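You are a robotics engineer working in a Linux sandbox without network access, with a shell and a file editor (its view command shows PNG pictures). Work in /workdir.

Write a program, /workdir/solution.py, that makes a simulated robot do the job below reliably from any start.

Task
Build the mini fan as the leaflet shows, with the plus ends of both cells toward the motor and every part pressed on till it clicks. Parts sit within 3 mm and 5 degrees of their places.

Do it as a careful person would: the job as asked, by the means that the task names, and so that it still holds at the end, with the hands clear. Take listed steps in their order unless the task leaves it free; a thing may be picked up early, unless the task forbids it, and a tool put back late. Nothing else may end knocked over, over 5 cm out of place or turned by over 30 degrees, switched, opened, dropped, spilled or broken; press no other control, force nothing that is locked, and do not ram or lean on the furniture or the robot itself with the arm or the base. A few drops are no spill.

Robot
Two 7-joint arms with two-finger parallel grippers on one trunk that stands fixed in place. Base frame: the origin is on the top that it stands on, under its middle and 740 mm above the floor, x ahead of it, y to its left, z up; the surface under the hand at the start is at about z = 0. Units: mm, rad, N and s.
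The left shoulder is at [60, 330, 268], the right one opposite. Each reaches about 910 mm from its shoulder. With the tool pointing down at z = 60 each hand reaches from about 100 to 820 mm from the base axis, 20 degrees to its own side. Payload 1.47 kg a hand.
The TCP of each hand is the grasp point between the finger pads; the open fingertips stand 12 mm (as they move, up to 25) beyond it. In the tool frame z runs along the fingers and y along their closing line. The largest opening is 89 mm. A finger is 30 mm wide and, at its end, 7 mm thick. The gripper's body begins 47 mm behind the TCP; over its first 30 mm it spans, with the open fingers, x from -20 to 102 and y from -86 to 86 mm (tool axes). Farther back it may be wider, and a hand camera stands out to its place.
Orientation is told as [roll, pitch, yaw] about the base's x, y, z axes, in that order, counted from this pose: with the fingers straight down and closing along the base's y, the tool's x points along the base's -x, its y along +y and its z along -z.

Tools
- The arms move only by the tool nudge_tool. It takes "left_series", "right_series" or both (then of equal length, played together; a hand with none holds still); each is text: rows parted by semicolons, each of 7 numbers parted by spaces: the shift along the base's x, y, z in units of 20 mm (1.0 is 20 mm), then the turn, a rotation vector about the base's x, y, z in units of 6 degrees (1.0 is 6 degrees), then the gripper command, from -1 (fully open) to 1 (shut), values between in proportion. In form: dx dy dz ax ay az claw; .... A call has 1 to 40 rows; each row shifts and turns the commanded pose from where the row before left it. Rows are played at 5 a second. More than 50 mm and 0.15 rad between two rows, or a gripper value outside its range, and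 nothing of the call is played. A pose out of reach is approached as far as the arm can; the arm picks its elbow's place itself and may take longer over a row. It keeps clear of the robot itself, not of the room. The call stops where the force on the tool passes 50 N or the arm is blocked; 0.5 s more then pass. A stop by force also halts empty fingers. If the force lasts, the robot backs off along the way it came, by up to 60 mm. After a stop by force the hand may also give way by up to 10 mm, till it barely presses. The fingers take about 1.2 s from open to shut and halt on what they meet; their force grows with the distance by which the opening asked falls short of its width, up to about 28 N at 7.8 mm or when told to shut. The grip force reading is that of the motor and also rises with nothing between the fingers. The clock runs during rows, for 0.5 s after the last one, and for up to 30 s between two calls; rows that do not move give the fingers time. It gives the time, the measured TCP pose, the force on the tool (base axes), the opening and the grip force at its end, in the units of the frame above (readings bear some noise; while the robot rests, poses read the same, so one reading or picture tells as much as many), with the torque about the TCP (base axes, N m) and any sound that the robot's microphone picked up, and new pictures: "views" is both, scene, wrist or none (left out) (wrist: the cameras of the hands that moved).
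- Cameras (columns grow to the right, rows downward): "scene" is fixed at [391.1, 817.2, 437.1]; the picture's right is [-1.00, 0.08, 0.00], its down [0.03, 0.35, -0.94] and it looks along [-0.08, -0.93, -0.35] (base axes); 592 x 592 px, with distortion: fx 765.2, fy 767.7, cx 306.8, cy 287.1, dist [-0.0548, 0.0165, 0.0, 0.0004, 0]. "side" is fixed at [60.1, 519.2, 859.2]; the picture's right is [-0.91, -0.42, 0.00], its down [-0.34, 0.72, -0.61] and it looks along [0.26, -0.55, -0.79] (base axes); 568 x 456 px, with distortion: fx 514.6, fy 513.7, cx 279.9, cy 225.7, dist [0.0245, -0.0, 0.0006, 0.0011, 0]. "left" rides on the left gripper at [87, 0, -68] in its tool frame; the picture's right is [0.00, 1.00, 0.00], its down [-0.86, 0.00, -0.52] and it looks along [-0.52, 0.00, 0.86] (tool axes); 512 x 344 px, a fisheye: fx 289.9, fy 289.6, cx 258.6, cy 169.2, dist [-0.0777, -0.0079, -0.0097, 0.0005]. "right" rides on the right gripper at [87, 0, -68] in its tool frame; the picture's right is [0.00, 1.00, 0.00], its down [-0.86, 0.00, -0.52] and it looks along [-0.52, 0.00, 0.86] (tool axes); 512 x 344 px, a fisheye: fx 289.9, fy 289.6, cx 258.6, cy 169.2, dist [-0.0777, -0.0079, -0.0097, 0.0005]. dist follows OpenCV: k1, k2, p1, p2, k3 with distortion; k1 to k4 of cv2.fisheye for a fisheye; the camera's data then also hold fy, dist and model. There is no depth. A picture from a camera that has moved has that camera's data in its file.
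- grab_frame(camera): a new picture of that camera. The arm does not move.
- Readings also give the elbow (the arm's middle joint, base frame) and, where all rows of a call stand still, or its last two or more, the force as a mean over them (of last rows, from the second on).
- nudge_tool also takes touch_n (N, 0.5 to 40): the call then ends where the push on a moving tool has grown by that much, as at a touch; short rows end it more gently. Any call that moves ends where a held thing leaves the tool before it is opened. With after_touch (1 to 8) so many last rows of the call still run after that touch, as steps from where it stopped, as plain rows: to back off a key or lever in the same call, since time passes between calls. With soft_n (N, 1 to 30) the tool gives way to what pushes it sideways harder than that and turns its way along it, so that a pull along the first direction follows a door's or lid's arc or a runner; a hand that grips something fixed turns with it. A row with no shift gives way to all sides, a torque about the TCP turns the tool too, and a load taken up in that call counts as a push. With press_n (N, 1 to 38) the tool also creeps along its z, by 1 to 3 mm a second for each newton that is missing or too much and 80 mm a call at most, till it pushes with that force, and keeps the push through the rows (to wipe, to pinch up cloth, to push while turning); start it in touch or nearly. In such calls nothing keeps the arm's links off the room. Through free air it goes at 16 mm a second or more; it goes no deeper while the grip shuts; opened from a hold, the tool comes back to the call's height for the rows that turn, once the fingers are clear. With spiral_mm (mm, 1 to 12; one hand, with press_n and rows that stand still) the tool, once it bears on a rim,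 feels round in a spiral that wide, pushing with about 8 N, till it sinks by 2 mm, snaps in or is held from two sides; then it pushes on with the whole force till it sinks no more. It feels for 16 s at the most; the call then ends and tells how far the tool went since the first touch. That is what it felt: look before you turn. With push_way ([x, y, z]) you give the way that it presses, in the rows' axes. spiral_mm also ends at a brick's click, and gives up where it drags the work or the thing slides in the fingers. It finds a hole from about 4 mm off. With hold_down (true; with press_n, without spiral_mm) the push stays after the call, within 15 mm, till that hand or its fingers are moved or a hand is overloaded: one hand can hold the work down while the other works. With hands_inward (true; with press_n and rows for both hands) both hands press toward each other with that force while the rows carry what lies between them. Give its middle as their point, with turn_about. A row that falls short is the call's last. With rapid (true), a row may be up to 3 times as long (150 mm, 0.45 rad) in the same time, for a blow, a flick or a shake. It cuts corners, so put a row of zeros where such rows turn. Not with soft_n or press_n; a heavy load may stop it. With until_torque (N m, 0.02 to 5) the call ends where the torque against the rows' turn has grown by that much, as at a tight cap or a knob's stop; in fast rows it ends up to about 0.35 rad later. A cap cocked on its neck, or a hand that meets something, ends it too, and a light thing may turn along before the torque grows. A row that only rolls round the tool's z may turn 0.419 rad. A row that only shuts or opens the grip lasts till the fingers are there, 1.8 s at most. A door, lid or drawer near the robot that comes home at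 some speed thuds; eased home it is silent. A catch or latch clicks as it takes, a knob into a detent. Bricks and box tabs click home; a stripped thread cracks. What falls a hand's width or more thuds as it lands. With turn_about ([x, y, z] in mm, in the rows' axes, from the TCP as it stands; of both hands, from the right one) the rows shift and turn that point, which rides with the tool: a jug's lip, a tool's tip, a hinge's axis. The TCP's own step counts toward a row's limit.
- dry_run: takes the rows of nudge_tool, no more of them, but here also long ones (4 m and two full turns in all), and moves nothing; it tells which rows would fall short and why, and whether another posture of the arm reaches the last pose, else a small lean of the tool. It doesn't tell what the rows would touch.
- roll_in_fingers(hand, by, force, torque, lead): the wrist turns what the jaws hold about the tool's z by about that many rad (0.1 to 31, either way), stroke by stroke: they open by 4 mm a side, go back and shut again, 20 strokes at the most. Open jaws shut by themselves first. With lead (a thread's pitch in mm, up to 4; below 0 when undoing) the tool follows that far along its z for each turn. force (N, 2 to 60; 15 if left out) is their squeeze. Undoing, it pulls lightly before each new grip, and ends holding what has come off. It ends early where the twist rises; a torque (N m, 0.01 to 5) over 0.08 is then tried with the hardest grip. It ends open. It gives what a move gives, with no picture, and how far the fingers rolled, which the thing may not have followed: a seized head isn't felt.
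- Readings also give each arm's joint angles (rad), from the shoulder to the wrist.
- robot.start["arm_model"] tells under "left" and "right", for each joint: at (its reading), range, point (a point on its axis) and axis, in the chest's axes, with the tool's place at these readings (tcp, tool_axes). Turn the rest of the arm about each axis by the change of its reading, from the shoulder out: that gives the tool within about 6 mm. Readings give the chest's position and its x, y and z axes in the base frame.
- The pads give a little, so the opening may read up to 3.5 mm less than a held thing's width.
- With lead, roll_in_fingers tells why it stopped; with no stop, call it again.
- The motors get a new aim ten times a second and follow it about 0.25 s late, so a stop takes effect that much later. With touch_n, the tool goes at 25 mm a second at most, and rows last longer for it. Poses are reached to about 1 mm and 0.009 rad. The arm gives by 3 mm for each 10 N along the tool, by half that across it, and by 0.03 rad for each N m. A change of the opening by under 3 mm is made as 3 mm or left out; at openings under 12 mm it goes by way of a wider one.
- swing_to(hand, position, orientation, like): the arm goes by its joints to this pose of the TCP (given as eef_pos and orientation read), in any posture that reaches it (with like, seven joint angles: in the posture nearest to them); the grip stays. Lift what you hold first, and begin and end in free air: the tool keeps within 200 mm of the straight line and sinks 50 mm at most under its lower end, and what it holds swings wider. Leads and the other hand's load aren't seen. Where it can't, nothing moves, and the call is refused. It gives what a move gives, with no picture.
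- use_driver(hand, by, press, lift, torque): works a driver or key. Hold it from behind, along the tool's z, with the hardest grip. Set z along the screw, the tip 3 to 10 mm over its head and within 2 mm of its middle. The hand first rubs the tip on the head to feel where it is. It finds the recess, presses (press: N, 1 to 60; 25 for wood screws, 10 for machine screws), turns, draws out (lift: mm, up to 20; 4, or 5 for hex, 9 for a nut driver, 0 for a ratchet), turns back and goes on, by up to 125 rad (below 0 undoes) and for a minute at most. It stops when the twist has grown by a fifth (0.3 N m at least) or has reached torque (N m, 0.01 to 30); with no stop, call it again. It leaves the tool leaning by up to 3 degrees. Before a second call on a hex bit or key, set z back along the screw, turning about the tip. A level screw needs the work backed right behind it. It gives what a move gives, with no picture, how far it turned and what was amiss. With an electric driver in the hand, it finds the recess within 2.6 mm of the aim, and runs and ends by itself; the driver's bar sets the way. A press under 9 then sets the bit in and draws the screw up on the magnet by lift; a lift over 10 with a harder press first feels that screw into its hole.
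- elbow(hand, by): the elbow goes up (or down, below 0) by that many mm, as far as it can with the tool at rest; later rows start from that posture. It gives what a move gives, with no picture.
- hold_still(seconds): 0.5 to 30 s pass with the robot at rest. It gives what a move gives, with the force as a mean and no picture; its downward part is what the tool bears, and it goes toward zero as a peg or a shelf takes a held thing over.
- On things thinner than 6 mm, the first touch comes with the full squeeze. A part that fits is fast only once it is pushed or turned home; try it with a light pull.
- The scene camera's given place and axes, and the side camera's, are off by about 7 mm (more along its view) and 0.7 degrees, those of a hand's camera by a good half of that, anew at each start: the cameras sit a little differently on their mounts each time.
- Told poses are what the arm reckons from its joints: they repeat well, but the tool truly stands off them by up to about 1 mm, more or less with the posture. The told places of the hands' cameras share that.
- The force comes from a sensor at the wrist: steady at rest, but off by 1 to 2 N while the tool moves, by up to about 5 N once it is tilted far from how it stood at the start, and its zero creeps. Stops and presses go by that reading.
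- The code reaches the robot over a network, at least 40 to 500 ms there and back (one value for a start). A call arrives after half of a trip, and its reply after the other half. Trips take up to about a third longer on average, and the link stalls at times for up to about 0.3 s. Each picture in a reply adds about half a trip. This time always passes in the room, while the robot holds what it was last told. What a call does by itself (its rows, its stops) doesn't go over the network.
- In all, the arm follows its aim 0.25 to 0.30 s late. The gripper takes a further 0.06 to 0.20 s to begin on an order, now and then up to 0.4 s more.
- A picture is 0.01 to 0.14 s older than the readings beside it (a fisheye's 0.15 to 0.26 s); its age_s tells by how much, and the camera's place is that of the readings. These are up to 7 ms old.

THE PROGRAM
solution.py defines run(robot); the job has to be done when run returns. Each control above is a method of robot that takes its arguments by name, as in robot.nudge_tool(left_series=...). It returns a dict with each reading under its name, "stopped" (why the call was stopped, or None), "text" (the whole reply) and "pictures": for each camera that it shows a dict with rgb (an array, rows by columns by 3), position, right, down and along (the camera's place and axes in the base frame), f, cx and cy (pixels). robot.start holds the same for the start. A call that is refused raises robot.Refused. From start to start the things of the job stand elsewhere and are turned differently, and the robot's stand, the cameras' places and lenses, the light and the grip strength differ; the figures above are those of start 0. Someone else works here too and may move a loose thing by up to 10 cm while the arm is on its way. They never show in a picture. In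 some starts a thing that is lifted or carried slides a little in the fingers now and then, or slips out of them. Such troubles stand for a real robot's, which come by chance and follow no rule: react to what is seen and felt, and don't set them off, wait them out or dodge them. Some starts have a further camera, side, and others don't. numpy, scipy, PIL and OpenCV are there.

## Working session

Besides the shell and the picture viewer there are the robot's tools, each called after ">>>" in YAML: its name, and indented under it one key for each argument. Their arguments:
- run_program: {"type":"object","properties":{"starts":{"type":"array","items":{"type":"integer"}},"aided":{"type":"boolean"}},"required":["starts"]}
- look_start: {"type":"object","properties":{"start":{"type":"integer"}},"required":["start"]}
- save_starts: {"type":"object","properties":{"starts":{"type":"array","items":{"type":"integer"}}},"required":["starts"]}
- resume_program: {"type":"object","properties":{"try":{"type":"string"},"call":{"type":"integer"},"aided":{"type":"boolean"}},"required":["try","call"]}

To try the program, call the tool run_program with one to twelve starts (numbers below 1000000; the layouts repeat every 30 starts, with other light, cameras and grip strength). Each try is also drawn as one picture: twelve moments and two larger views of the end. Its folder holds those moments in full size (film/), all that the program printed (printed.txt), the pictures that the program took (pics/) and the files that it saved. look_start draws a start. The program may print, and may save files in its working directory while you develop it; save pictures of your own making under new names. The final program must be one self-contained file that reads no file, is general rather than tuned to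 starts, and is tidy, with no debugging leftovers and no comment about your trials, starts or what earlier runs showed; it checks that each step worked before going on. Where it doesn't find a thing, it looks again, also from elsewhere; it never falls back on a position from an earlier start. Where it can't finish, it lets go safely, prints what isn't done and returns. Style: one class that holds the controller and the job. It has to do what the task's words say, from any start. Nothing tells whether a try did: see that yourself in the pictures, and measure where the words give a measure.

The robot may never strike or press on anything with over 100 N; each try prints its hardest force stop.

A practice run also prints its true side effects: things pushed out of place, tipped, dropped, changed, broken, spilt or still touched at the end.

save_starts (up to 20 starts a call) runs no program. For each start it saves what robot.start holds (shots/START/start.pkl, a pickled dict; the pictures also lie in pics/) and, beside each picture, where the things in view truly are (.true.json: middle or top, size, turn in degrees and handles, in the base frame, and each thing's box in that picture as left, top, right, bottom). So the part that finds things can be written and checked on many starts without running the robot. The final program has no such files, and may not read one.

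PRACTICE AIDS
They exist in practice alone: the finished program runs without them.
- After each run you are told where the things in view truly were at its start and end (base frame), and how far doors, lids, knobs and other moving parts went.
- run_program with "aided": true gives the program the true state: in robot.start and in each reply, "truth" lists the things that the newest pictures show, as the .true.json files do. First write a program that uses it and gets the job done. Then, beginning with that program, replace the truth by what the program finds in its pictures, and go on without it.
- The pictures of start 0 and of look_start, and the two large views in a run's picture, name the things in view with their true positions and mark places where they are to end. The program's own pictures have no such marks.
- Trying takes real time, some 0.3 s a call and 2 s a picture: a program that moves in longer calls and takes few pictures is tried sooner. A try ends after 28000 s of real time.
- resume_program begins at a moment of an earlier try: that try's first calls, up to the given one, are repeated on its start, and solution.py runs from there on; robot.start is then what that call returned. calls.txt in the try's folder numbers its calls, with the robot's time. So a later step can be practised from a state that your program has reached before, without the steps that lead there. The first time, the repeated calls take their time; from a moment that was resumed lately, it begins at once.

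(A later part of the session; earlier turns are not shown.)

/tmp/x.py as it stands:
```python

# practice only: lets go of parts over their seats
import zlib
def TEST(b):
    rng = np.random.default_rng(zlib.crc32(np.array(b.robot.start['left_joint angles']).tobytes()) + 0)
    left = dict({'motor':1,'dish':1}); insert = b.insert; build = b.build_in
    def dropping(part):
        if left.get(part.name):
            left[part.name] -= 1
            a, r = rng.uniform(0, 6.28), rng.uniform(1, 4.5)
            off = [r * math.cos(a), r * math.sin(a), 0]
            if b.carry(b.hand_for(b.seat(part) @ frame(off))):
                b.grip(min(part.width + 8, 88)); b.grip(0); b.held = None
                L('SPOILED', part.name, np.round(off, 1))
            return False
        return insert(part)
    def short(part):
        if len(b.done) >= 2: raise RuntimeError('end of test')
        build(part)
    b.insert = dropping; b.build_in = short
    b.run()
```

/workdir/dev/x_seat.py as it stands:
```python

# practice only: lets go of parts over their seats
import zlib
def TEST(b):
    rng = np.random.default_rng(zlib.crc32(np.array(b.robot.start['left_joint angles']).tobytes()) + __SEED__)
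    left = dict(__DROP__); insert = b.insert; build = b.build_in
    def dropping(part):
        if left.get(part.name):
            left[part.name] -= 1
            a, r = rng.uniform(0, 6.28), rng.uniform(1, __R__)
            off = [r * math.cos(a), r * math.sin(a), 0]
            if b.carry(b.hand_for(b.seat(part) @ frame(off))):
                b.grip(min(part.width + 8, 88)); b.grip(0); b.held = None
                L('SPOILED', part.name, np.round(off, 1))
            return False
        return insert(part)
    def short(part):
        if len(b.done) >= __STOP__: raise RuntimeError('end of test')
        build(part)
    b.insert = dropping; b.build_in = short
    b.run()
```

```bash
cd /workdir && sed -n 420,780p dev/main.py
```

```text
        """For each place on the map, how far round it the board is bare."""
        return cv2.distanceTransform(self.bare(views), cv2.DIST_L2, 3)

    def free_spot(self, views, near, radius):
        cost = np.linalg.norm(MAP - near[:2], axis=2) + 50 * np.maximum(radius - self.room(views), 0)
        cost += 5 * np.maximum(np.abs(np.linalg.norm(MAP - self.arm.shoulder, axis=2) - 420) - 170, 0)
        return MAP[np.unravel_index(cost.argmin(), cost.shape)]

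    def overview(self, number=0):
        x, y, yaw = OVERVIEWS[number]
        self.swing(frame([x, y * self.arm.side, 300], yaw * UP))
        self.grip(FULL_OPENING)
        self.wide_view = self.look()

    # ------------------------------------------------------------------ the stick and the cameras

    def sight_stick(self, view):
        """The stick's rough pose: the long thing on the board, with its white switch toward the motor."""
        contours = cv2.findContours(self.bare([view]), cv2.RETR_EXTERNAL, cv2.CHAIN_APPROX_SIMPLE)[0]
        if not contours:
            return None
        hull = cv2.convexHull(max(contours, key=cv2.contourArea))
        board = cv2.fillConvexPoly(np.zeros_like(self.board), hull, 1)
        cv2.fillConvexPoly(self.board, cv2.convexHull(cv2.findNonZero(self.board | board)), 1)
        things = cv2.erode(board, np.ones((9, 9))) & (self.plan(view, view.masks["board"], 8) < 0.5)
        white = cv2.blur(self.plan(view, view.masks["grey"] * view.rgb.mean(2), 14), (9, 9))
        for blob in self.blobs(cv2.morphologyEx(things, cv2.MORPH_OPEN, np.ones((5, 5)))):
            if abs(blob.length - STICK.length) < 30 and abs(blob.breadth - STICK.breadth) < 20:
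                poses = [frame([*blob.xy, self.arm.floor], yaw * UP) @ frame([-STICK.middle, 0, 0])
                         for yaw in (blob.yaw, blob.yaw + math.pi)]
                switch = [[x, y, 0] for x in range(67, 88, 2) for y in (-4, 0, 4)]
                return max(poses, key=lambda pose: self.on_map(white, placed(pose, switch)).max())
        return None

    def signs(self, view, reach):
        """The signs of the cell holder that a view shows, as (view, sign, pixel), sought this far round."""
        signs = SIGNS[2 * sum(part.free == 0 for part in self.done):]
        if not len(signs):
            return []
        scale = 3
        half = np.array([reach + 48, reach + 12]) * scale
        cells = np.stack(np.indices(2 * half + 1), -1)

        def pixels(cells):
            points = np.concatenate([(cells - half) / scale, np.full_like(cells[..., :1], SIGNS[0, 2], float)], -1)
            return self.project(view, placed(self.arm.stick, points))

        image = self.sample(view.rgb.mean(2), pixels(cells))
        disc = cv2.getStructuringElement(cv2.MORPH_ELLIPSE, (6 * scale + 1,) * 2)
        spots = cv2.morphologyEx(cv2.GaussianBlur(image, (0, 0), 1), cv2.MORPH_TOPHAT, disc)
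        spots = cv2.GaussianBlur(spots, (0, 0), 1.3 * scale) - cv2.GaussianBlur(spots, (0, 0), 3 * scale)
        spots = cv2.dilate(np.sqrt(np.maximum(spots, 0)), np.ones((5, 5)))
        n, matches = reach * scale, []
        for angle in np.radians(np.linspace(-reach, reach, 11) / 4):
            pattern = np.rint(placed(spin(angle), signs)[:, :2] * scale).astype(int) + half
            score = sum(spots[i - n:i + n + 1, j - n:j + n + 1] for i, j in pattern)
            matches.append((score.max(), pattern + np.unravel_index(score.argmax(), score.shape) - n))
        found = []
        for sign, middle in zip(signs, max(matches, key=lambda match: match[0])[1]):
            for _ in range(4):
                distance = np.linalg.norm(cells - middle, axis=2) / scale
                inner, rim = distance <= 4, (distance > 4) & (distance < 5.2)
                slope = np.dstack([cells - middle, np.ones(image.shape)])
                rest = image - slope @ np.linalg.lstsq(slope[rim], image[rim], rcond=None)[0]
                peak = rest[inner].max()
                weight = np.maximum(rest[inner] - 0.3 * peak, 1e-9)
                middle = weight @ cells[inner] / weight.sum()
            if peak > max(20, 6 * rest[rim].std()):
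                found.append((view, sign, pixels(middle)))
        return found

    def adjust(self, signs, stick_play, mount_play):
        """Moves the stick, and the camera on its mount, until the signs lie where they were seen."""
        arm, stick, mount = self.arm, self.arm.stick, self.arm.mount
        play = np.r_[stick_play * np.array([1, 1, 0.01]), mount_play * np.array([1, 1, 1.5, 0.002, 0.002, 0.002])]

        def errors(change):
            x, y, yaw, *rest = change * play
            arm.stick, arm.mount = stick @ frame([x, y, 0], yaw * UP), mount + rest
            misses = [self.project(view, placed(arm.stick, sign)) - pixel for view, sign, pixel in signs]
            return np.r_[np.ravel(misses) / 0.3, change]

        misses = errors(least_squares(errors, np.zeros(9), loss="soft_l1").x)[:-9] * 0.3
        return np.linalg.norm(misses.reshape(-1, 2), axis=1)

    def touch(self, xy):
        """The height at which the fingertips meet something at a place; None if they don't."""
        opening, yaw, height = 30, self.arm.side * math.pi / 2, None
        self.swing(self.stand(xy, 135, yaw))
        self.grip(opening)
        self.move(self.stand(xy, self.fingertip(opening) + 30, yaw))
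        self.move(self.stand(xy, self.fingertip(opening) + 6, yaw), step=4, touch_n=5)
        self.shift(2 * UP)
        idle = self.read("contact_force")
        for _ in range(25):
            self.shift(-1.2 * UP)
            if self.read("contact_force")[2] - idle[2] > 3:
                height = self.pose[2, 3] - self.fingertip(opening)
                break
        self.rise(100)
        self.grip(FULL_OPENING)
        return height

    def feel_board(self, near):
        """Takes the board's height from a touch, once a look has shown that nothing else lay under the hand."""
        views = [self.wide_view]
        for _ in range(5):
            spot = self.free_spot(views, near, 45)
            height = self.touch(spot)
            views.insert(0, self.look())
            if height is not None and self.on_map(self.room(views), spot) > 34:
                self.arm.floor = height
                return
        raise RuntimeError("the board was not felt")

    def calibrate(self):
        """Finds the board's height, the stick and the camera's place on the hand."""
        arm = self.arm
        for number in range(len(OVERVIEWS)):
            if number:
                self.overview(number)
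            arm.stick, arm.glare = self.sight_stick(self.wide_view), self.wide_view.glare
            if arm.stick is None:
                continue
            self.feel_board(placed(arm.stick, [-40 * arm.side, 70, 0]))
            arm.stick[2, 3] = arm.floor
            signs = []
            for turn, ahead, height in ((90, 40, 95), (180, 55, 90), (180, 15, 47), (90, 20, 47),
                                        (0, 15, 47), (0, 55, 90)):
                pose = arm.stick @ spin(math.pi / 2 + arm.side * math.radians(turn)) @ frame([ahead, 0, height])
                self.move(pose, step=45)
                signs += self.signs(self.look(), 18 if len(signs) < 7 else 8)
                if signs:
                    stick, arm.mount = arm.stick, np.zeros(6)
                    misses = self.adjust(signs, 20, 4)
            if signs and np.sum(misses < 1) >= 15:
                self.adjust([sign for sign, miss in zip(signs, misses) if miss < 1.5], 20, 4)
                return
            arm.mount = np.zeros(6)
        raise RuntimeError("the stick was not found")

    def inspect(self, part):
        """Looks at the stick near a part's seat, and follows it where it has shifted in its cradle."""
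        self.rise(100)
        self.grip(FULL_OPENING)
        self.move(self.stand(placed(self.arm.stick, [0.55 * part.seat[0], 0, 0]), 105, self.arm.side * math.pi / 2))
        view, before = self.look(), self.arm.stick
        signs = self.signs(view, 3)
        if len(signs) > 1 and self.adjust(signs, 0.6, 0).max() > 1.5:
            self.arm.stick = before
        return view

    # ------------------------------------------------------------------ finding parts

    def outline(self, view, shapes, pose):
        """For each shape: its colour, points on its visible edge, their pixels and their outward directions."""
        local = np.linalg.inv(self.camera(view)) @ pose

        def straight(points):
            seen = placed(local, points)
            return (seen[:, :2] / np.maximum(seen[:, 2:], 1) * view.f).astype(np.float32)

        whole = cv2.convexHull(straight(np.vstack([points for _, _, points in shapes])))
        for kind, colour, points in shapes:
            if kind in ("face", "hole") and local[:3, 2] @ local[:3, 3] > 0:
                continue
            hull = cv2.convexHull(straight(points), returnPoints=False)[:, 0]
            loop = points if kind == "seam" else points[np.r_[hull, hull[0]]]
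            run = np.r_[0, np.cumsum(np.linalg.norm(np.diff(straight(loop), axis=0), axis=1))]
            at = np.linspace(0, run[-1], int(np.clip(run[-1] / 3, 24, 120)), endpoint=False)
            edge, onward = (np.stack([np.interp(s, run, values) for values in loop.T], 1) for s in (at, at + 0.1))
            pixels = self.project(view, placed(pose, edge))
            along = self.project(view, placed(pose, onward)) - pixels
            outward = along[:, ::-1] * [1, -1] / np.maximum(np.linalg.norm(along, axis=1), 1e-9)[:, None]
            keep = self.in_view(view, pixels)
            if kind == "solid":
                keep &= [cv2.pointPolygonTest(whole, point, True) < 0.7 for point in straight(edge).tolist()]
            if keep.any():
                yield (kind, colour), edge[keep], pixels[keep], outward[keep] * (-1 if kind == "hole" else 1)

    def edges(self, view, colour, pixels, outward, reach):
        """How many pixels outward of each point its colour ends, and whether it does so clearly."""
        steps = np.arange(-reach - 3, reach + 3.1, 0.5)
        lines = pixels[:, None] + outward[:, None] * steps[:, None]
        inside, n = self.sample(view.masks[colour], lines), len(steps) - 12
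        drop = sum(inside[:, 6 - k:6 - k + n] - inside[:, 6 + k:6 + k + n] for k in (1, 2, 3, 4)) / 4
        best, each = np.argmax(drop - 0.25 * np.abs(steps[6:-6]) / reach, axis=1), np.arange(len(pixels))
        across = self.sample(view.rgb, lines)[each[:, None], best[:, None] + np.arange(1, 12)]
        own = across[:, :4].mean(1) + 1
        change = own - across[:, -2:].mean(1)
        change -= 0.93 * own * ((change * own).sum(1) / (own * own).sum(1))[:, None]  # shading is no edge
        slope = np.maximum(np.einsum("nkc,nc->nk", -np.diff(across, axis=1), change), 0) ** 2 + 1e-6
        return steps[best + 6] + slope @ np.arange(-2.25, 2.3, 0.5) / slope.sum(1), drop[each, best] > 0.5

    def fit(self, part, views, start, spread, reaches=(7, 5, 3, 3)):
        """The pose near a start at which a part's outline lies on the edges, and the share of it that does."""
        spread, change = np.array(spread, float), np.zeros(6)
        if part.free is not None:
            spread[3 + part.free] = 0.001
        prior, probes = np.diag(spread ** -2), np.array([0.1] * 3 + [0.002] * 3)

        def moved(by):
            return start @ frame(by[:3], by[3:])

        for reach in reaches:
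            found, nearby = [], [moved(change + probe) for probe in np.diag(probes)]
            for view in views:
                for (kind, colour), edge, pixels, outward in self.outline(view, part.shapes, moved(change)):
                    shifts = self.project(view, np.stack([placed(pose, edge) for pose in nearby])) - pixels
                    found.append(((shifts * outward).sum(2).T / probes, np.full(len(edge), kind + colour),
                                  *self.edges(view, colour, pixels, outward, reach)))
            if not found:
                return start, 0
            slopes, shape, offset, clear = map(np.concatenate, zip(*found))
            miss = offset
            for _ in range(6):
                weighted = slopes.T * (clear * 4 / (reach ** 2 + 25 * miss ** 2))
                step = np.linalg.solve(weighted @ slopes + prior, weighted @ offset - prior @ change)
                miss = offset - slopes @ step
            change += step
        good = clear & (np.abs(miss) < 1.4)
        names = {kind + colour for kind, colour, _ in part.shapes}
        return moved(change), sum(good[shape == name].mean() for name in set(shape)) / len(names)

    def seat(self, part):
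        return self.arm.stick @ frame(part.seat)

    def surface(self, xy):
        """The height of the board, or of the table beside it."""
        return self.arm.floor - BOARD_THICKNESS * (self.on_map(self.board, xy) == 0)

    def far_edge(self):
        return MAP[self.board > 0][:, 0].max()

    def single_out(self, mask, blob, length, breadth):
        """Where one part lies in a patch that two touching parts have made."""
        places = MAP[mask & (np.linalg.norm(MAP - blob.xy, axis=2) < blob.length / 2)]
        body = grid(np.linspace(-0.45, 0.45, 9) * length, np.linspace(-0.3, 0.3, 3) * breadth, 0)
        options = []
        for yaw in np.radians(range(0, 180, 10)):
            inner, outer = (self.on_map(mask, places[:, None] + placed(spin(yaw), points)[:, :2]).mean(1)
                            for points in (body, body * [1.4, 2.4, 1]))
            score = inner - 0.5 * outer
            options.append(Record(score=score.max(), xy=places[score.argmax()], yaw=yaw, length=length,
                                  breadth=breadth))
        return max(options, key=lambda option: option.score)

    def sight(self, part, view):
        """Patches in a view that may be the part; first the likeliest, or a cell that lies on the holder."""
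        height, length, breadth = part.blob
        height += self.surface(MAP) - self.arm.floor
        colour, twins = part.shapes[0][1], part.free == 0
        mask = self.plan(view, view.masks[colour], height) > 0.51
        mask &= MAP[..., 0] < self.far_edge() + 45  # the leaflet's pictures stand behind the board
        if colour == "grey":
            mask &= cv2.dilate(self.plan(view, view.masks["blue"], height), np.ones((25, 25))) < 0.5
        ranked = []
        for blob in self.blobs(cv2.morphologyEx(mask.astype(np.uint8), cv2.MORPH_OPEN, np.ones((2, 2)))):
            if twins and 1.6 < blob.length * blob.breadth / length / breadth < 6:
                blob = self.single_out(mask, blob, length, breadth)
            misfit = abs(math.log(blob.length / length)) + abs(math.log(blob.breadth / breadth))
            if misfit < 0.95:
                rank = misfit + self.over_stick(blob.xy) * (-1 if twins else 1)
                ranked.append((rank + 2 * (self.surface(blob.xy) < self.arm.floor), blob))
        return [blob for _, blob in sorted(ranked, key=lambda entry: entry[0])]

    def over_stick(self, xy):
        x, y = (xy - self.arm.stick[:2, 3]) @ self.arm.stick[:2, :2]
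        return abs(x - STICK.middle) < STICK.length / 2 and abs(y) < STICK.breadth / 2 + 5

    def settle(self, part, views, start, floor):
        """Fits a part from a rough pose, level on its floor where that fits nearly as well."""
        pose, share = self.fit(part, views, start, LOOSE, (20, 14, 10, 7, 5, 3, 3))
        ahead = heading(self.arm.stick)
        if part.free == 2:
            pose = frame(pose[:3, 3], shortest_turn(UP, pose[:3, 2])) @ spin(ahead)
        elif part.free == 0:
            pose = frame(pose[:3, 3], heading(pose) * UP) @ frame(turn=[0, -math.asin(pose[2, 0]), 0])
        elif abs(part.shapes[0][2][:, 0].mean()) < 1 and math.cos(heading(pose) - ahead) < 0:
            pose = pose @ spin(math.pi)
        for rest in part.rests:
            if tilt(pose) < 0.25 and abs(pose[2, 3] - floor - rest) < 4.5:
                level = self.fit(part, views, frame([*pose[:2, 3], floor + rest], heading(pose) * UP), LEVEL)
                if level[1] > share - 0.15:
                    return level
        return pose, share

    def match(self, part, views, blob):
        """The pose at which a part fits the patch that shows it best, and the share of its outline that fits."""
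        floor, ahead = self.surface(blob.xy), heading(self.arm.stick)
        middle = part.shapes[0][2].mean(0) * [1, 1, 0]
        if part.free == 2:
            starts = [spin(ahead)] + [spin(ahead + k * math.pi / 2) @ frame(turn=[0.45, 0, 0]) for k in range(4)]
        else:
            turns = range(0, 360 if abs(middle[0]) > 1 else 180, 180 if blob.length > 2 * blob.breadth else 30)
            starts = [spin(blob.yaw + math.radians(turn)) @ frame(-middle) for turn in turns]
        base = frame([*blob.xy, floor + part.rests[-1]])
        return max((self.settle(part, views, base @ start, floor) for start in starts),
                   key=lambda result: result[1] + 0.1 * (part.free == 0 and tilt(result[0]) < 0.001))

    def hollow(self, part, view, pose):
        """Whether a view shows the shade of a part's inside where its closed top should be."""
        pixels = self.project(view, placed(pose, part.lid))
        light = self.sample(view.rgb.max(2), pixels[None])[0, self.in_view(view, pixels)]
        return len(light) > 0 and light.min() < 0.65 * light.max()

    def locate(self, part, views, blob):
        """The way a part lies (itself, or one of its falls) and its pose; None where no outline fits."""
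        found = []
        for lie in [part] + part.falls * (self.attempt > 0):
            pose, share = self.match(lie, views, blob)
            if share < (0.35 if lie is part and self.over_stick(blob.xy) else 0.5):
                continue
            if self.attempt > 0 and lie.lid is not None and self.hollow(lie, views[0], pose):
                continue
            found.append((share + 0.1 * (lie is part) + 0.2 * (tilt(pose) < 0.001), lie, pose))
        return max(found, key=lambda result: result[0])[1:] if found else None

    def viewpoint(self, xy, height, ahead=0):
        """A pose for a close look at a place; one that lies back by the trunk is looked at from in front."""
        if xy[0] > TRUNK_FRONT and np.linalg.norm(xy) > POST_CLEARANCE:
            return self.stand(xy + [0, ahead * self.arm.side], height, self.arm.side * math.pi / 2)
        pose = self.stand([max(xy[0], TRUNK_FRONT) + 40, xy[1]], height + 45, 0)
        x, y = xy - pose[:2, 3]
        return pose @ spin(math.atan2(y, x))

    def survey(self, part, xy):
        """Locates a part from two close views of a place."""
        self.swing(self.viewpoint(xy, 120, ahead=min(85 - part.blob[1] / 2, 55)))
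        above = self.look()
        blobs = [blob for blob in self.sight(part, above) if np.linalg.norm(blob.xy - xy) < 30]
        if not blobs:
            return None
        self.move(self.viewpoint(blobs[0].xy, 75))
        self.near_views = [above, self.look()]
        return self.locate(part, self.near_views, blobs[0])

    def effort(self, arm, xy):
        """How ill an arm suits a place: by its distance, a change of hands and a dazzled camera."""
        distance = np.linalg.norm(xy - arm.shoulder)
        return distance + 80 * (arm is not self.arm) + 700 * arm.glare * (arm.glare > 0.4) + 1000 * (distance > 650)

    def change_to(self, arm, part):
        if arm is not self.arm:
            self.use(arm)
            self.swing(self.stand(arm.stick[:2, 3], 135, arm.side * math.pi / 2))
            self.inspect(part)

    def search(self, part, arms, overviews):
        """Looks for a part from these overviews (None: the last one), and closely with the best of these arms."""
        for number in overviews:
            if number is not None:
                self.overview(number)
            for blob in self.sight(part, self.wide_view)[:1 if number is None else 3]:
                self.change_to(min(arms, key=lambda arm: self.effort(arm, blob.xy)), part)
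                found = self.survey(part, blob.xy)
                if found:
                    return found
        return None

    def find(self, part):
```

```bash
cd /workdir && sed -n 780,1120p dev/main.py
```

```text
    def find(self, part):
        """How and where a part lies; where it is hard to find, each hand searches by itself."""
        found = self.search(part, self.arms, [None] * (self.attempt == 0) + [0, 0, 1, 2])
        for arm in self.arms:
            if not found:
                self.change_to(arm, part)
                found = self.search(part, [arm], range(len(OVERVIEWS)))
        if not found:
            raise RuntimeError(f"the {part.name} was not found")
        return found

    # ------------------------------------------------------------------ taking and fitting parts

    def finger_points(self, opening):
        """The corners and sides of both fingertips, in the hand's frame."""
        return np.array([[x, side * (opening / 2 + y), -self.fingertip(opening)]
                         for x in (-15, -7, 0, 7, 15) for y in (0, 8) for side in (1, -1)])

    def obstacles(self, part, pose):
        """A map of how badly things are in the fingertips' way round a part."""
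        xy, on_stick, bare = pose[:2, 3], np.linalg.inv(self.arm.stick) @ pose, self.bare(self.near_views)
        if part.free == 0 and abs(on_stick[0, 0]) > 0.9 and on_stick[2, 3] > 17:
            return self.bumps  # it lies along the holder, which leaves room for the fingers
        if self.on_map(self.board, xy):
            return self.bumps + cv2.morphologyEx(self.board & (1 - bare), cv2.MORPH_OPEN, np.ones((10, 10)))
        leaflet = np.maximum(MAP[..., 0] - xy[0] - 7, 0) * (xy[0] > self.far_edge() - 5)
        return self.bumps + 2 * cv2.dilate(bare, np.ones((3, 3))) + 0.1 * leaflet

    def lean(self, xy):
        """How far, and about which axis, a hand at a place must lean away from its column or the trunk's post."""
        near, out = max((clear - math.dist(xy, post), tuple(xy - post))
                        for post, clear in ((self.arm.shoulder, 185), (np.zeros(2), POST_CLEARANCE)))
        return max(near, 0) / 230, np.cross(UP, [*out, 0]) / math.hypot(*out)

    def grasps(self, part, pose):
        """Ways to take a part, the best first."""
        obstacles, nominal = self.obstacles(part, pose), self.arm.side * math.pi / 2
        options = []
        for (turn, width), aside, gap, extra, axis in product(part.grips, part.asides, (20, 9, 5), (0, 0.08, 0.17),
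                                                              np.eye(3)[:2]):
            opening, usual = min(width + gap, FULL_OPENING), width == part.width
            if axis[0] and not (part.free == 0 and usual) or turn % 180 and abs(aside) > 12:
                continue  # the pads would not stay on the part
            pinch = pose @ spin(math.radians(turn)) @ frame([aside, 0, part.tips + 3])
            least, outward = self.lean(pinch[:2, 3])
            gain = pinch[:3, :3] @ axis @ outward
            hand = pinch @ frame(turn=axis * math.copysign(least + extra, gain))
            hand = hand @ frame((self.fingertip(width) - 3) * UP)
            low = placed(hand, self.finger_points(width + 4))[:, 2].min() - self.surface(pose[:2, 3])
            hand = frame(max(1 - low, 0) * UP) @ hand
            tips, lens = placed(hand, self.finger_points(opening)), placed(hand, CAMERA)[:2]
            cost = 10 * self.on_map(obstacles, tips).mean() + 4 / gap + 2 * max(1 - low, 0)
            cost += 0.6 * (aside != 0) + 0.02 * abs(aside) + 0.6 * (not usual) + 0.3 * axis[1]
            cost += 30 * extra + 20 * (least + extra) * (1 - abs(gain)) + 20 * abs(pinch[2, 1])
            cost += 0.5 * abs(wrap(heading(hand) - nominal)) + 20 * max(abs(self.wrist(hand)) - 2.7, 0)
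            cost += 2 * abs(math.sin(math.radians(turn))) * (part.free is None)
            cost += np.maximum(60 - np.hypot(*tips.T[:2]), 0).mean()  # the trunk's post, and the arm's own column
            cost += 2 * max(85 - min(math.hypot(*lens), math.dist(lens, self.arm.shoulder)), 0)
            options.append(Record(cost=cost, hand=hand, opening=opening, width=width, tips=tips,
                                  plain=usual and aside == 0))
        return sorted(options, key=lambda option: option.cost)

    def holding(self):
        """Whether the part is still between the fingers."""
        if self.held and self.read("opening") < self.held.grasp.width - 5:
            self.held = None
        return self.held is not None

    def let_go(self, back=25):
        self.held = None
        self.grip(min(self.read("opening") + 14, FULL_OPENING))
        self.move(self.pose @ frame(back * UP), step=12)

    def shun(self, grasp):
        """Marks the places of the fingertips of a grasp that failed."""
        self.bumps += 0.3 * np.any([np.abs(MAP - tip[:2]).max(2) < 3 for tip in grasp.tips], 0)

    def pick(self, part, pose):
        """Takes hold of a part and notes how it lies in the hand; False if that failed."""
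        for grasp in self.grasps(part, pose)[:150]:
            above = grasp.hand @ frame(45 * UP)
            if self.in_reach(above, grasp.hand):
                break
        else:
            raise RuntimeError(f"the {part.name} is out of reach")
        self.arm.claw = 1 - 2 * grasp.opening / FULL_OPENING
        self.move(above)
        if not self.land(grasp.hand):
            self.shun(grasp)
            return False
        spread = LEVEL if tilt(pose) < 0.01 else HELD_BY_RIM
        seen, share = self.fit(part, [self.look()], pose, spread)
        if share < 0.35 or np.linalg.norm(seen[:3, 3] - pose[:3, 3]) > 3:
            self.shun(grasp)
            return False
        self.grip(0)
        view = self.look()
        if abs(self.read("opening") - grasp.width) > 4:
            self.shun(grasp)
            self.let_go()
            return False
        if part.slack is HELD_BY_FLATS and grasp.width == part.width:
            across = view.hand[:3, 1] * np.sign(view.hand[:3, 1] @ seen[:3, 1])
            seen[:3, :3] = Rotation.from_rotvec(shortest_turn(seen[:3, 1], across)).as_matrix() @ seen[:3, :3]
            spread = np.minimum(spread, (3, 3, 3, 0.004, 0.15, 0.004))
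        pose, inward = self.fit(part, [view], seen, spread)[0], np.linalg.inv(view.hand)
        look = self.fit(part, [view], pose, part.slack)[0]
        self.held = Record(part=part, grasp=grasp, pose=inward @ pose, look=inward @ look)
        return True

    def check_hold(self):
        """Looks at the held part and follows it where it has slid in the fingers."""
        held, view = self.held, self.look()
        before = view.hand @ held.look
        now, share = self.fit(held.part, [view], before, held.part.slack, (24, 16, 10, 7, 5, 3, 3))
        points = held.part.shapes[0][2]
        shift = self.project(view, placed(now, points)) - self.project(view, placed(before, points))
        if share > 0.4 and np.linalg.norm(shift, axis=1).max() > 2.2:
            look = np.linalg.inv(view.hand) @ now
            held.pose, held.look = look @ np.linalg.inv(held.look) @ held.pose, look

    def spoke_twist(self, part):
        """How far the spokes or blades of the held part are turned from the stick's axes."""
        view, (count, radius, height) = self.look(), part.spokes
        pose = self.fit(part, [view], view.hand @ self.held.look, part.slack)[0]
        hub = frame(placed(pose, height * UP), heading(self.arm.stick) * UP)
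        angle = np.linspace(0, math.tau, 160, endpoint=False)
        pixels = self.project(view, placed(hub, radius * np.c_[np.cos(angle), np.sin(angle), 0 * angle]))
        covered = self.sample(view.masks[part.shapes[0][1]], pixels[None])[0]
        return np.angle(covered @ np.exp(1j * count * angle)) / count

    def hand_for(self, place):
        """The hand's pose at which the held part is at a place; a round part turns as suits the hand."""
        part, pose = self.held.part, self.held.pose
        if part.free is not None:
            flip = pose[0, 0] < 0 if part.free == 0 else place[1, 0] * self.arm.side < 0
            plain = spin(math.pi * flip)
            turn = shortest_turn(plain[:3, part.free], pose[:3, part.free])
            pose = frame(pose[:3, 3], turn) @ plain
        return place @ np.linalg.inv(pose)

    def carry(self, hand):
        """Lifts the held part over all that is on its way and takes it above a hand pose."""
        start, end, socket = self.pose[:2, 3], hand[:2, 3], self.seat(MOTOR)[:2, 3]
        gap = np.linalg.norm(np.linspace(start, end, 50) - socket, axis=1).min() - self.held.part.blob[1] / 2
        clear = 9 + (min(STICK.head, 34 + 3 * len(self.done)) if gap < 45 and self.done else STICK.height)
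        body = placed(self.held.pose, np.vstack([points for _, _, points in self.held.part.shapes]))
        body = np.vstack([body, self.finger_points(self.held.grasp.width)])
        height = clear - min((body @ pose[2, :3]).min() for pose in (self.pose, hand))
        above = hand.copy()
        above[2, 3] = max(self.arm.floor + height, self.pose[2, 3])
        return self.rise(height, step=15) and self.holding() and self.move(above, step=25) and self.holding()

    def push(self, part, home, most, lowest=-2.5):
        """Feels its way straight down to a pose, giving way sideways, until the part clicks or will not go.

        Ends with the push taken off, at the latest at the lowest height over the pose, and tells that height.
        """
        idle, aim = self.read("contact_force"), self.pose[:3, 3]
        outward = (aim[:2] - self.arm.shoulder) / np.linalg.norm(aim[:2] - self.arm.shoulder)
        touched, load, height = False, 0, math.inf
        for _ in range(45):
            force, off = self.read("contact_force") - idle, self.pose[:3, 3] - home[:3, 3]
            height = off[2]
            limit = most if height < part.guided or part.free == 0 and not self.held else part.gentle
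            if self.clicked() and height < 2 or force[2] > limit or height < lowest:
                break
            if self.held and not self.holding():
                break
            touching = np.linalg.norm(force) > 1.2
            touched |= touching
            sideways = 0.12 * force[:2] if touching else -0.5 * off[:2] * (not touched)
            bearing = force[2] if force[2] > 1 else 0
            sideways, load = sideways - 0.23 * (bearing - load) * outward, bearing  # the arm bends outward under load
            step = np.r_[sideways, -2 if not touched else -1 if force[2] < 5 else -1.5]
            aim = aim + step
            if not self.shift(step):
                aim = self.pose[:3, 3]
        self.shift(self.pose[:3, 3] - aim)
        return height

    def set_down(self):
        """Stands the held part on a bare spot of the board and lets go."""
        part = self.held.part
        spot = self.free_spot([*self.near_views, self.wide_view], self.pose[:3, 3], part.blob[1] / 2 + 25)
        hand = self.hand_for(frame([*spot, self.arm.floor + part.rests[0]], heading(self.arm.stick) * UP))
        if self.carry(hand) and self.move(frame(6 * UP) @ hand, step=5, touch_n=5):
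            self.move(frame(-3 * UP) @ hand, step=1, touch_n=3)
        self.let_go()

    def turn_over(self, part):
        """Holds a fallen part out to the other hand, which takes it the right way up and stands it down."""
        held, giver = self.held, self.arm
        taker = next(arm for arm in self.arms if arm is not giver)
        second = frame([held.part.second, 0, part.tips - 3 + self.fingertip(part.width)])
        relative = held.pose @ spin(-heading(held.pose)) @ held.part.upright @ second
        meeting = frame([390, 0, giver.floor + 190], [taker.side * -math.pi / 2, 0, 0])
        meeting = meeting @ spin(math.pi * (taker.side > 0))
        if not (self.rise(170) and self.holding()):
            return
        self.swing(meeting @ np.linalg.inv(relative))
        if self.holding():
            hand = taker.stick @ np.linalg.inv(giver.stick) @ self.pose @ relative
            self.arm, self.held, taker.parked = taker, None, False
            self.grip(min(part.width + 30, FULL_OPENING))
            self.swing(hand @ frame(60 * UP))
            if self.land(hand):
                self.grip(0)
            if -4 < self.read("opening") - part.width < 7:
                self.arm, held = giver, Record(part=part, grasp=Record(width=part.width), pose=np.linalg.inv(second))
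            self.let_go(60)
            self.park()
            self.arm, self.held = taker if self.arm is giver else giver, held
        self.swing(self.stand(meeting[:2, 3], 170, self.arm.side * math.pi / 2))
        if self.holding():
            self.set_down()

    def awkward(self, hand):
        """Whether the fingers would be in the way at the seat with the hand so."""
        return tilt(hand) > 0.2 or abs((np.linalg.inv(self.arm.stick) @ hand)[1, 0]) > 0.55

    def straighten(self, place):
        """Turns the held part to its place's heading where it has turned between the fingers."""
        for _ in range(3):
            self.check_hold()
            pose = self.pose @ self.held.pose
            twist = wrap(heading(place) - heading(pose))
            if abs(twist) < 0.03:
                return
            self.move(frame(pose[:3, 3], twist * UP) @ frame(-pose[:3, 3]) @ self.pose)

    def insert(self, part):
        """Takes the held part to its seat and pushes it in; True if it was left there."""
        if not self.awkward(self.hand_for(self.seat(part))):
            for along, across in ((0, 0), (0, 0), (1.3, 0), (-1.3, 0), (0, 1.3), (0, -1.3), (2.6, 0), (-2.6, 0)):
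                place = self.seat(part) @ frame([along, across, 0])
                if not self.carry(self.hand_for(place)):
                    break
                self.check_hold()
                if not self.holding() or self.awkward(self.hand_for(place)):
                    break
                if part.spokes:
                    place = place @ spin(-self.spoke_twist(part))
                home = self.hand_for(place)
                self.land(frame((part.entry + 2.5) * UP) @ home)
                if part is DISH:  # the motor leaves it room to turn, and the catch keeps it as it then is
                    self.push(part, home, part.gentle, lowest=part.guided)
                    if not self.holding():
                        break
                    self.straighten(place)
                height = self.push(part, self.hand_for(place), part.firm)
                if not self.holding():
                    break
                if self.clicked() or height < part.guided:
                    self.let_go()
                    return True
        if self.holding():
            self.set_down()
        return False

    def press(self, part):
        """Presses a part that sits in its seat home with the fingertips."""
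        home = self.seat(part) @ frame((part.top + self.fingertip(part.thumb)) * UP)
        home = frame(home[:3, 3], self.arm.side * math.pi / 2 * UP)
        self.grip(part.thumb)
        self.move(frame(35 * UP) @ home)
        self.land(frame((part.guided + 4) * UP) @ home)
        self.push(part, home, 28)
        self.move(frame(25 * UP) @ self.pose, step=12)

    def sits(self, part, pose):
        """Whether a part is in its seat: home if it has clicked, else ready to be pressed."""
        off = np.linalg.inv(self.seat(part)) @ pose
        axis, slant = (0, 0.4) if part.free == 0 else (2, 0.14)  # a cell aslant in its seat may be wedged there
        above, slant, twist = (3, 0.09, 0.08) if self.clicked() else (part.guided + 1, slant, 0.05)
        return (np.hypot(*off[:2, 3]) < 2.5 and -3 < off[2, 3] < above and off[axis, axis] > math.cos(slant)
                and (part.free is not None or abs(off[1, 0]) < twist))

    def build_in(self, part):
        """Fits one part, starting over whenever it is lost or will not go in."""
        self.sounds, self.bumps[:] = [], 0
        at_seat, presses = False, 0
        for self.attempt in range(16):
            if at_seat:
                pose, share = self.fit(part, [self.inspect(part)], self.seat(part), SEATED)
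                at_seat = share > 0.3 and self.sits(part, pose) and (self.clicked() or presses < 2)
            if not at_seat:
                lie, pose = self.find(part)
                at_seat = lie is part and self.sits(part, pose)
                if not at_seat and self.clicked() and np.linalg.norm((pose - self.seat(part))[:2, 3]) < 4:
                    self.askew.append(part)  # a pull on it would only lift the stick out of its cradle
                    at_seat = True
            if at_seat and self.clicked():
                self.done.append(part)
                return
            if at_seat and presses < 3:
                self.press(part)
                presses += 1
                continue
            at_seat, presses = False, 0
            if self.pick(lie, pose):
                if not self.held.grasp.plain:
                    self.set_down()
                elif lie is part:
                    at_seat = self.insert(part)
                else:
                    self.turn_over(part)
            self.held = None
            self.rise(90)
        raise RuntimeError(f"the {part.name} did not click home")

    # ------------------------------------------------------------------ the job

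    def run(self):
        try:
            for self.arm in self.arms:
                self.park()
            for arm in self.arms:
                self.use(arm)
                self.calibrate()
            for part in PARTS:
                self.build_in(part)
            print("The fan is built: all seven parts have clicked.")
        except (RuntimeError, self.robot.Refused) as trouble:
            print(f"Stopped: {trouble}. Not fitted:", ", ".join(part.name for part in PARTS[len(self.done):]))
        for part in self.askew:
            print(f"Not right: the {part.name} seems to have clicked on askew.")
        try:
            if self.holding():
                self.set_down()
            for self.arm in sorted(self.arms, key=lambda arm: arm is not self.arm):
                self.park()
        except (RuntimeError, self.robot.Refused) as trouble:
            print(f"The hands could not be parked: {trouble}.")


def run(robot):
    FanBuilder(robot).run()
```

```bash
cd /workdir && ls; ls dev; cat dev/mk.sh dev/seat.sh dev/sl.sh; cat dev/wrap.py | head -120
```

```text
__pycache__
cal.pkl
corr0.npy
dev
m1.png
m2.png
m3.png
m4.png
m_side.png
pics
runs
seq37.txt
seq39.txt
seq55.txt
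shots
show_truth.py
show_truth2.py
solution.py
start0
t.py
t2.py
t3.py
t4.py
t5.py
t6.py
t7.py
t8.py
t9.py
vc0.pkl
aided1.py
aided2.py
base.py
data.py
dm.py
drop.sh
ed.py
geo.py
kin.py
l2.sh
lg.sh
light.sh
main.py
main_v036.py
main_v039.py
main_v043.py
main_v052.py
main_v053.py
main_v055.py
main_v1.py
main_v2.py
mk.sh
mont.py
p.sh
probe.py
rear.py
rl.sh
seat.sh
seq.py
sheet.py
sl.sh
sm.py
spk.py
spk2.py
spk3.py
tagsheet.py
v1.py
vis.py
wrap.py
x_cage.py
x_drop.py
x_flip.py
x_holder.py
x_lie.py
x_light.py
x_rear.py
x_rear2.py
x_roll.py
x_seat.py
x_state.py
x_t.py
x_tmp.py
x_twist.py
x_yaw.py
#!/bin/sh
cd /workdir; cat dev/main.py dev/wrap.py "$@" > solution.py; python -m py_compile solution.py && wc -l solution.py
#!/bin/sh
# seat.sh "{'dish':1}" seed radius stop
cd /workdir; sed -e "s/__DROP__/$1/; s/__SEED__/$2/; s/__R__/$3/; s/__STOP__/$4/" dev/x_seat.py > /tmp/x.py; dev/mk.sh /tmp/x.py
#!/bin/sh
# compact story after SPOILED
r=$1; shift
for s in "$@"; do echo "== $s"; sed -n '/SPOILED/,$p' runs/${r}_start$s/log.txt | grep -E "SPOILED|locate|pick |set_down|insert|stopped|build_in|turn_over|press |push |_overview|_check_hold|sits.*True" | sed -E 's/^[0-9.]+ +//; s/\[view,view\] blob[^=]*//; s/; the commanded.*//; s/^(push [a-z ]+) P\([^)]*\) ([0-9]+ => [-0-9.]+).*/\1 \2/; s/^(pick [a-z~0-9 ]+) P\([^)]*\) => (True|False).* (w.*|EMPTY)/\1 \2 \3/; s/pic [0-9]+ [0-9]_//; s/\.0\b//g; s/!! nudge_tool stopped in row [0-9]+ \(.* hand\)/!!/; s/the force on the tool changed by as much as was asked/touch/; s/[][(),'"'"']+/ /g; s/ +/ /g' | cut -c1-120 | uniq -c | sed -E 's/^ +1 //' | head -${N:-24}; done


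# ======== development harness (not part of the final program) ========
import pickle, traceback, sys, time
_LOG = open('log.txt', 'w'); _PICS = []; _B = []
def L(*a):
    t = _B[0].reading.get('time_s') if _B else ''
    print(t, *a, file=_LOG, flush=True)
def _fmt(x):
    if isinstance(x, np.ndarray) and x.shape == (4, 4):
        return 'P(%.1f,%.1f,%.1f|%.1f,%.1f,%.1f)' % (*x[:3, 3], *Rotation.from_matrix(x[:3, :3]).as_euler('xyz', degrees=True))
    if isinstance(x, np.ndarray): return str(x.round(2).tolist()) if x.size < 30 else 'arr'
    if isinstance(x, (float, np.floating)): return '%.2f' % x
    if isinstance(x, Record): return (getattr(x, 'name', '') + ('~%d' % x.width if hasattr(x, 'upright') else '')) or ('blob' + str(x.xy.round().tolist()) + '%.0fx%.0f' % (x.length, x.breadth) if hasattr(x, 'xy') else 'view')
    if isinstance(x, (list, tuple)): return '[' + ','.join(map(_fmt, x[:6])) + ']'
    return str(x)
class _Proxy:
    def __init__(s, r): s.r = r; s.start = r.start; s.Refused = r.Refused
    def __getattr__(s, n):
        def f(**k):
            try: rep = getattr(s.r, n)(**k)
            except s.r.Refused as e: L('REFUSED', n, str(e)[:300]); raise
            for l in rep['text'].split('\n'):
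                if l.startswith('heard') or 'stopped' in l or 'out of reach' in l or 'fall short' in l: L('   !!', n, l[:260])
            if n == 'swing_to': L('   swing', k['hand'], _B[0].reading[k['hand'] + '_joint angles'], '->', rep[k['hand'] + '_joint angles'], rep[k['hand'] + '_eef_pos'])
            if n == 'grab_frame':
                b = _B[0]; tag = '%d_%s' % (len(b.done), sys._getframe(3).f_code.co_name)
                _PICS.append(dict(tag=tag, hand=k['camera'], pic=rep['pictures'][k['camera']], truth=rep.get('truth'), mount=b.arm.mount.copy(), floor=b.arm.floor, stick=b.arm.stick,
                                  state={a: v for a, v in b.reading.items() if a not in ('pictures', 'truth')}))
                nm = PARTS[min(len(b.done), 6)].name.split()[-1]
                L('   pic', len(_PICS) - 1, tag, [(t['centre'], t['yaw'], t['tilt'], t['foot_top_z'][0]) for t in rep.get('truth') or [] if nm in t['name']], ['STICK %s %s t%s z%s' % (t['centre'][:2], t['yaw'], t['tilt'], t['foot_top_z'][0]) for t in rep.get('truth') or [] if 'stick' in t['name']])
            if n == 'nudge_tool' and sys._getframe(4).f_code.co_name == 'push':
                fr = sys._getframe(4).f_locals; h = _B[0].arm.name
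                off = np.array(rep[h + '_eef_pos']) - fr['home'][:3, 3]; F = np.array(rep[h + '_contact_force']) - fr['idle']
                _STEPS.append('%.1f:%.0f' % (off[2], F[2]) + ('(%.1f,%.1f|%.0f,%.0f|%.2f,%.2f)' % (*off[:2], *F[:2], *rep[h + '_ft_torque'][:2]) if np.linalg.norm(F) > 1.5 else ''))
            return rep
        return f
_STEPS = []
def _trace(name, extra=None):
    g = getattr(FanBuilder, name)
    def f(self, *a, **k):
        r = g(self, *a, **k)
        if (name != 'fit' or sys._getframe(1).f_code.co_name not in ('<genexpr>', 'match', 'settle')) and (name != 'land' or not r):
            L(name, ' '.join(map(_fmt, a)) if name != 'adjust' else len(a[0]), '=>', _fmt(r), extra(self) if extra else '')
        return r
    setattr(FanBuilder, name, f)
def _steps(s):
    t = ' '.join(_STEPS); _STEPS.clear(); return t
for _n in ('sight_stick', 'sight', 'locate', 'fit', 'insert', 'set_down', 'press', 'build_in', 'sits', 'match', 'hollow', 'turn_over', 'land'): _trace(_n)
_trace('push', _steps)
_trace('adjust', lambda s: _fmt(s.arm.stick) + ' ' + str(np.r_[s.arm.mount[:3], np.degrees(s.arm.mount[3:])].round(2).tolist()))
_trace('feel_board', lambda s: '%.2f' % s.arm.floor)
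for _n in ('pick', 'check_hold'): _trace(_n, lambda s: _fmt(s.held.pose) + ' ' + _fmt(s.pose) + ' w%.1f %s' % (s.read('opening'), s.held.grasp.plain) if s.held else 'EMPTY')
_push = FanBuilder.push; _N = {}
def _limited(self, part, *a, **k):
    _N[part.name] = _N.get(part.name, 0) + 1
    if _N[part.name] > 18 or self.attempt > 7: raise RuntimeError('practice limit')
    return _push(self, part, *a, **k)
FanBuilder.push = _limited
def run(robot):
    b = FanBuilder(_Proxy(robot)); _B.append(b)
    try: TEST(b) if 'TEST' in globals() else b.run()
    except Exception: L(traceback.format_exc()); print('CRASH', traceback.format_exc()[-600:])
    finally:
        L('END done', len(b.done)); pickle.dump(_PICS, open('data.pkl', 'wb'))
```

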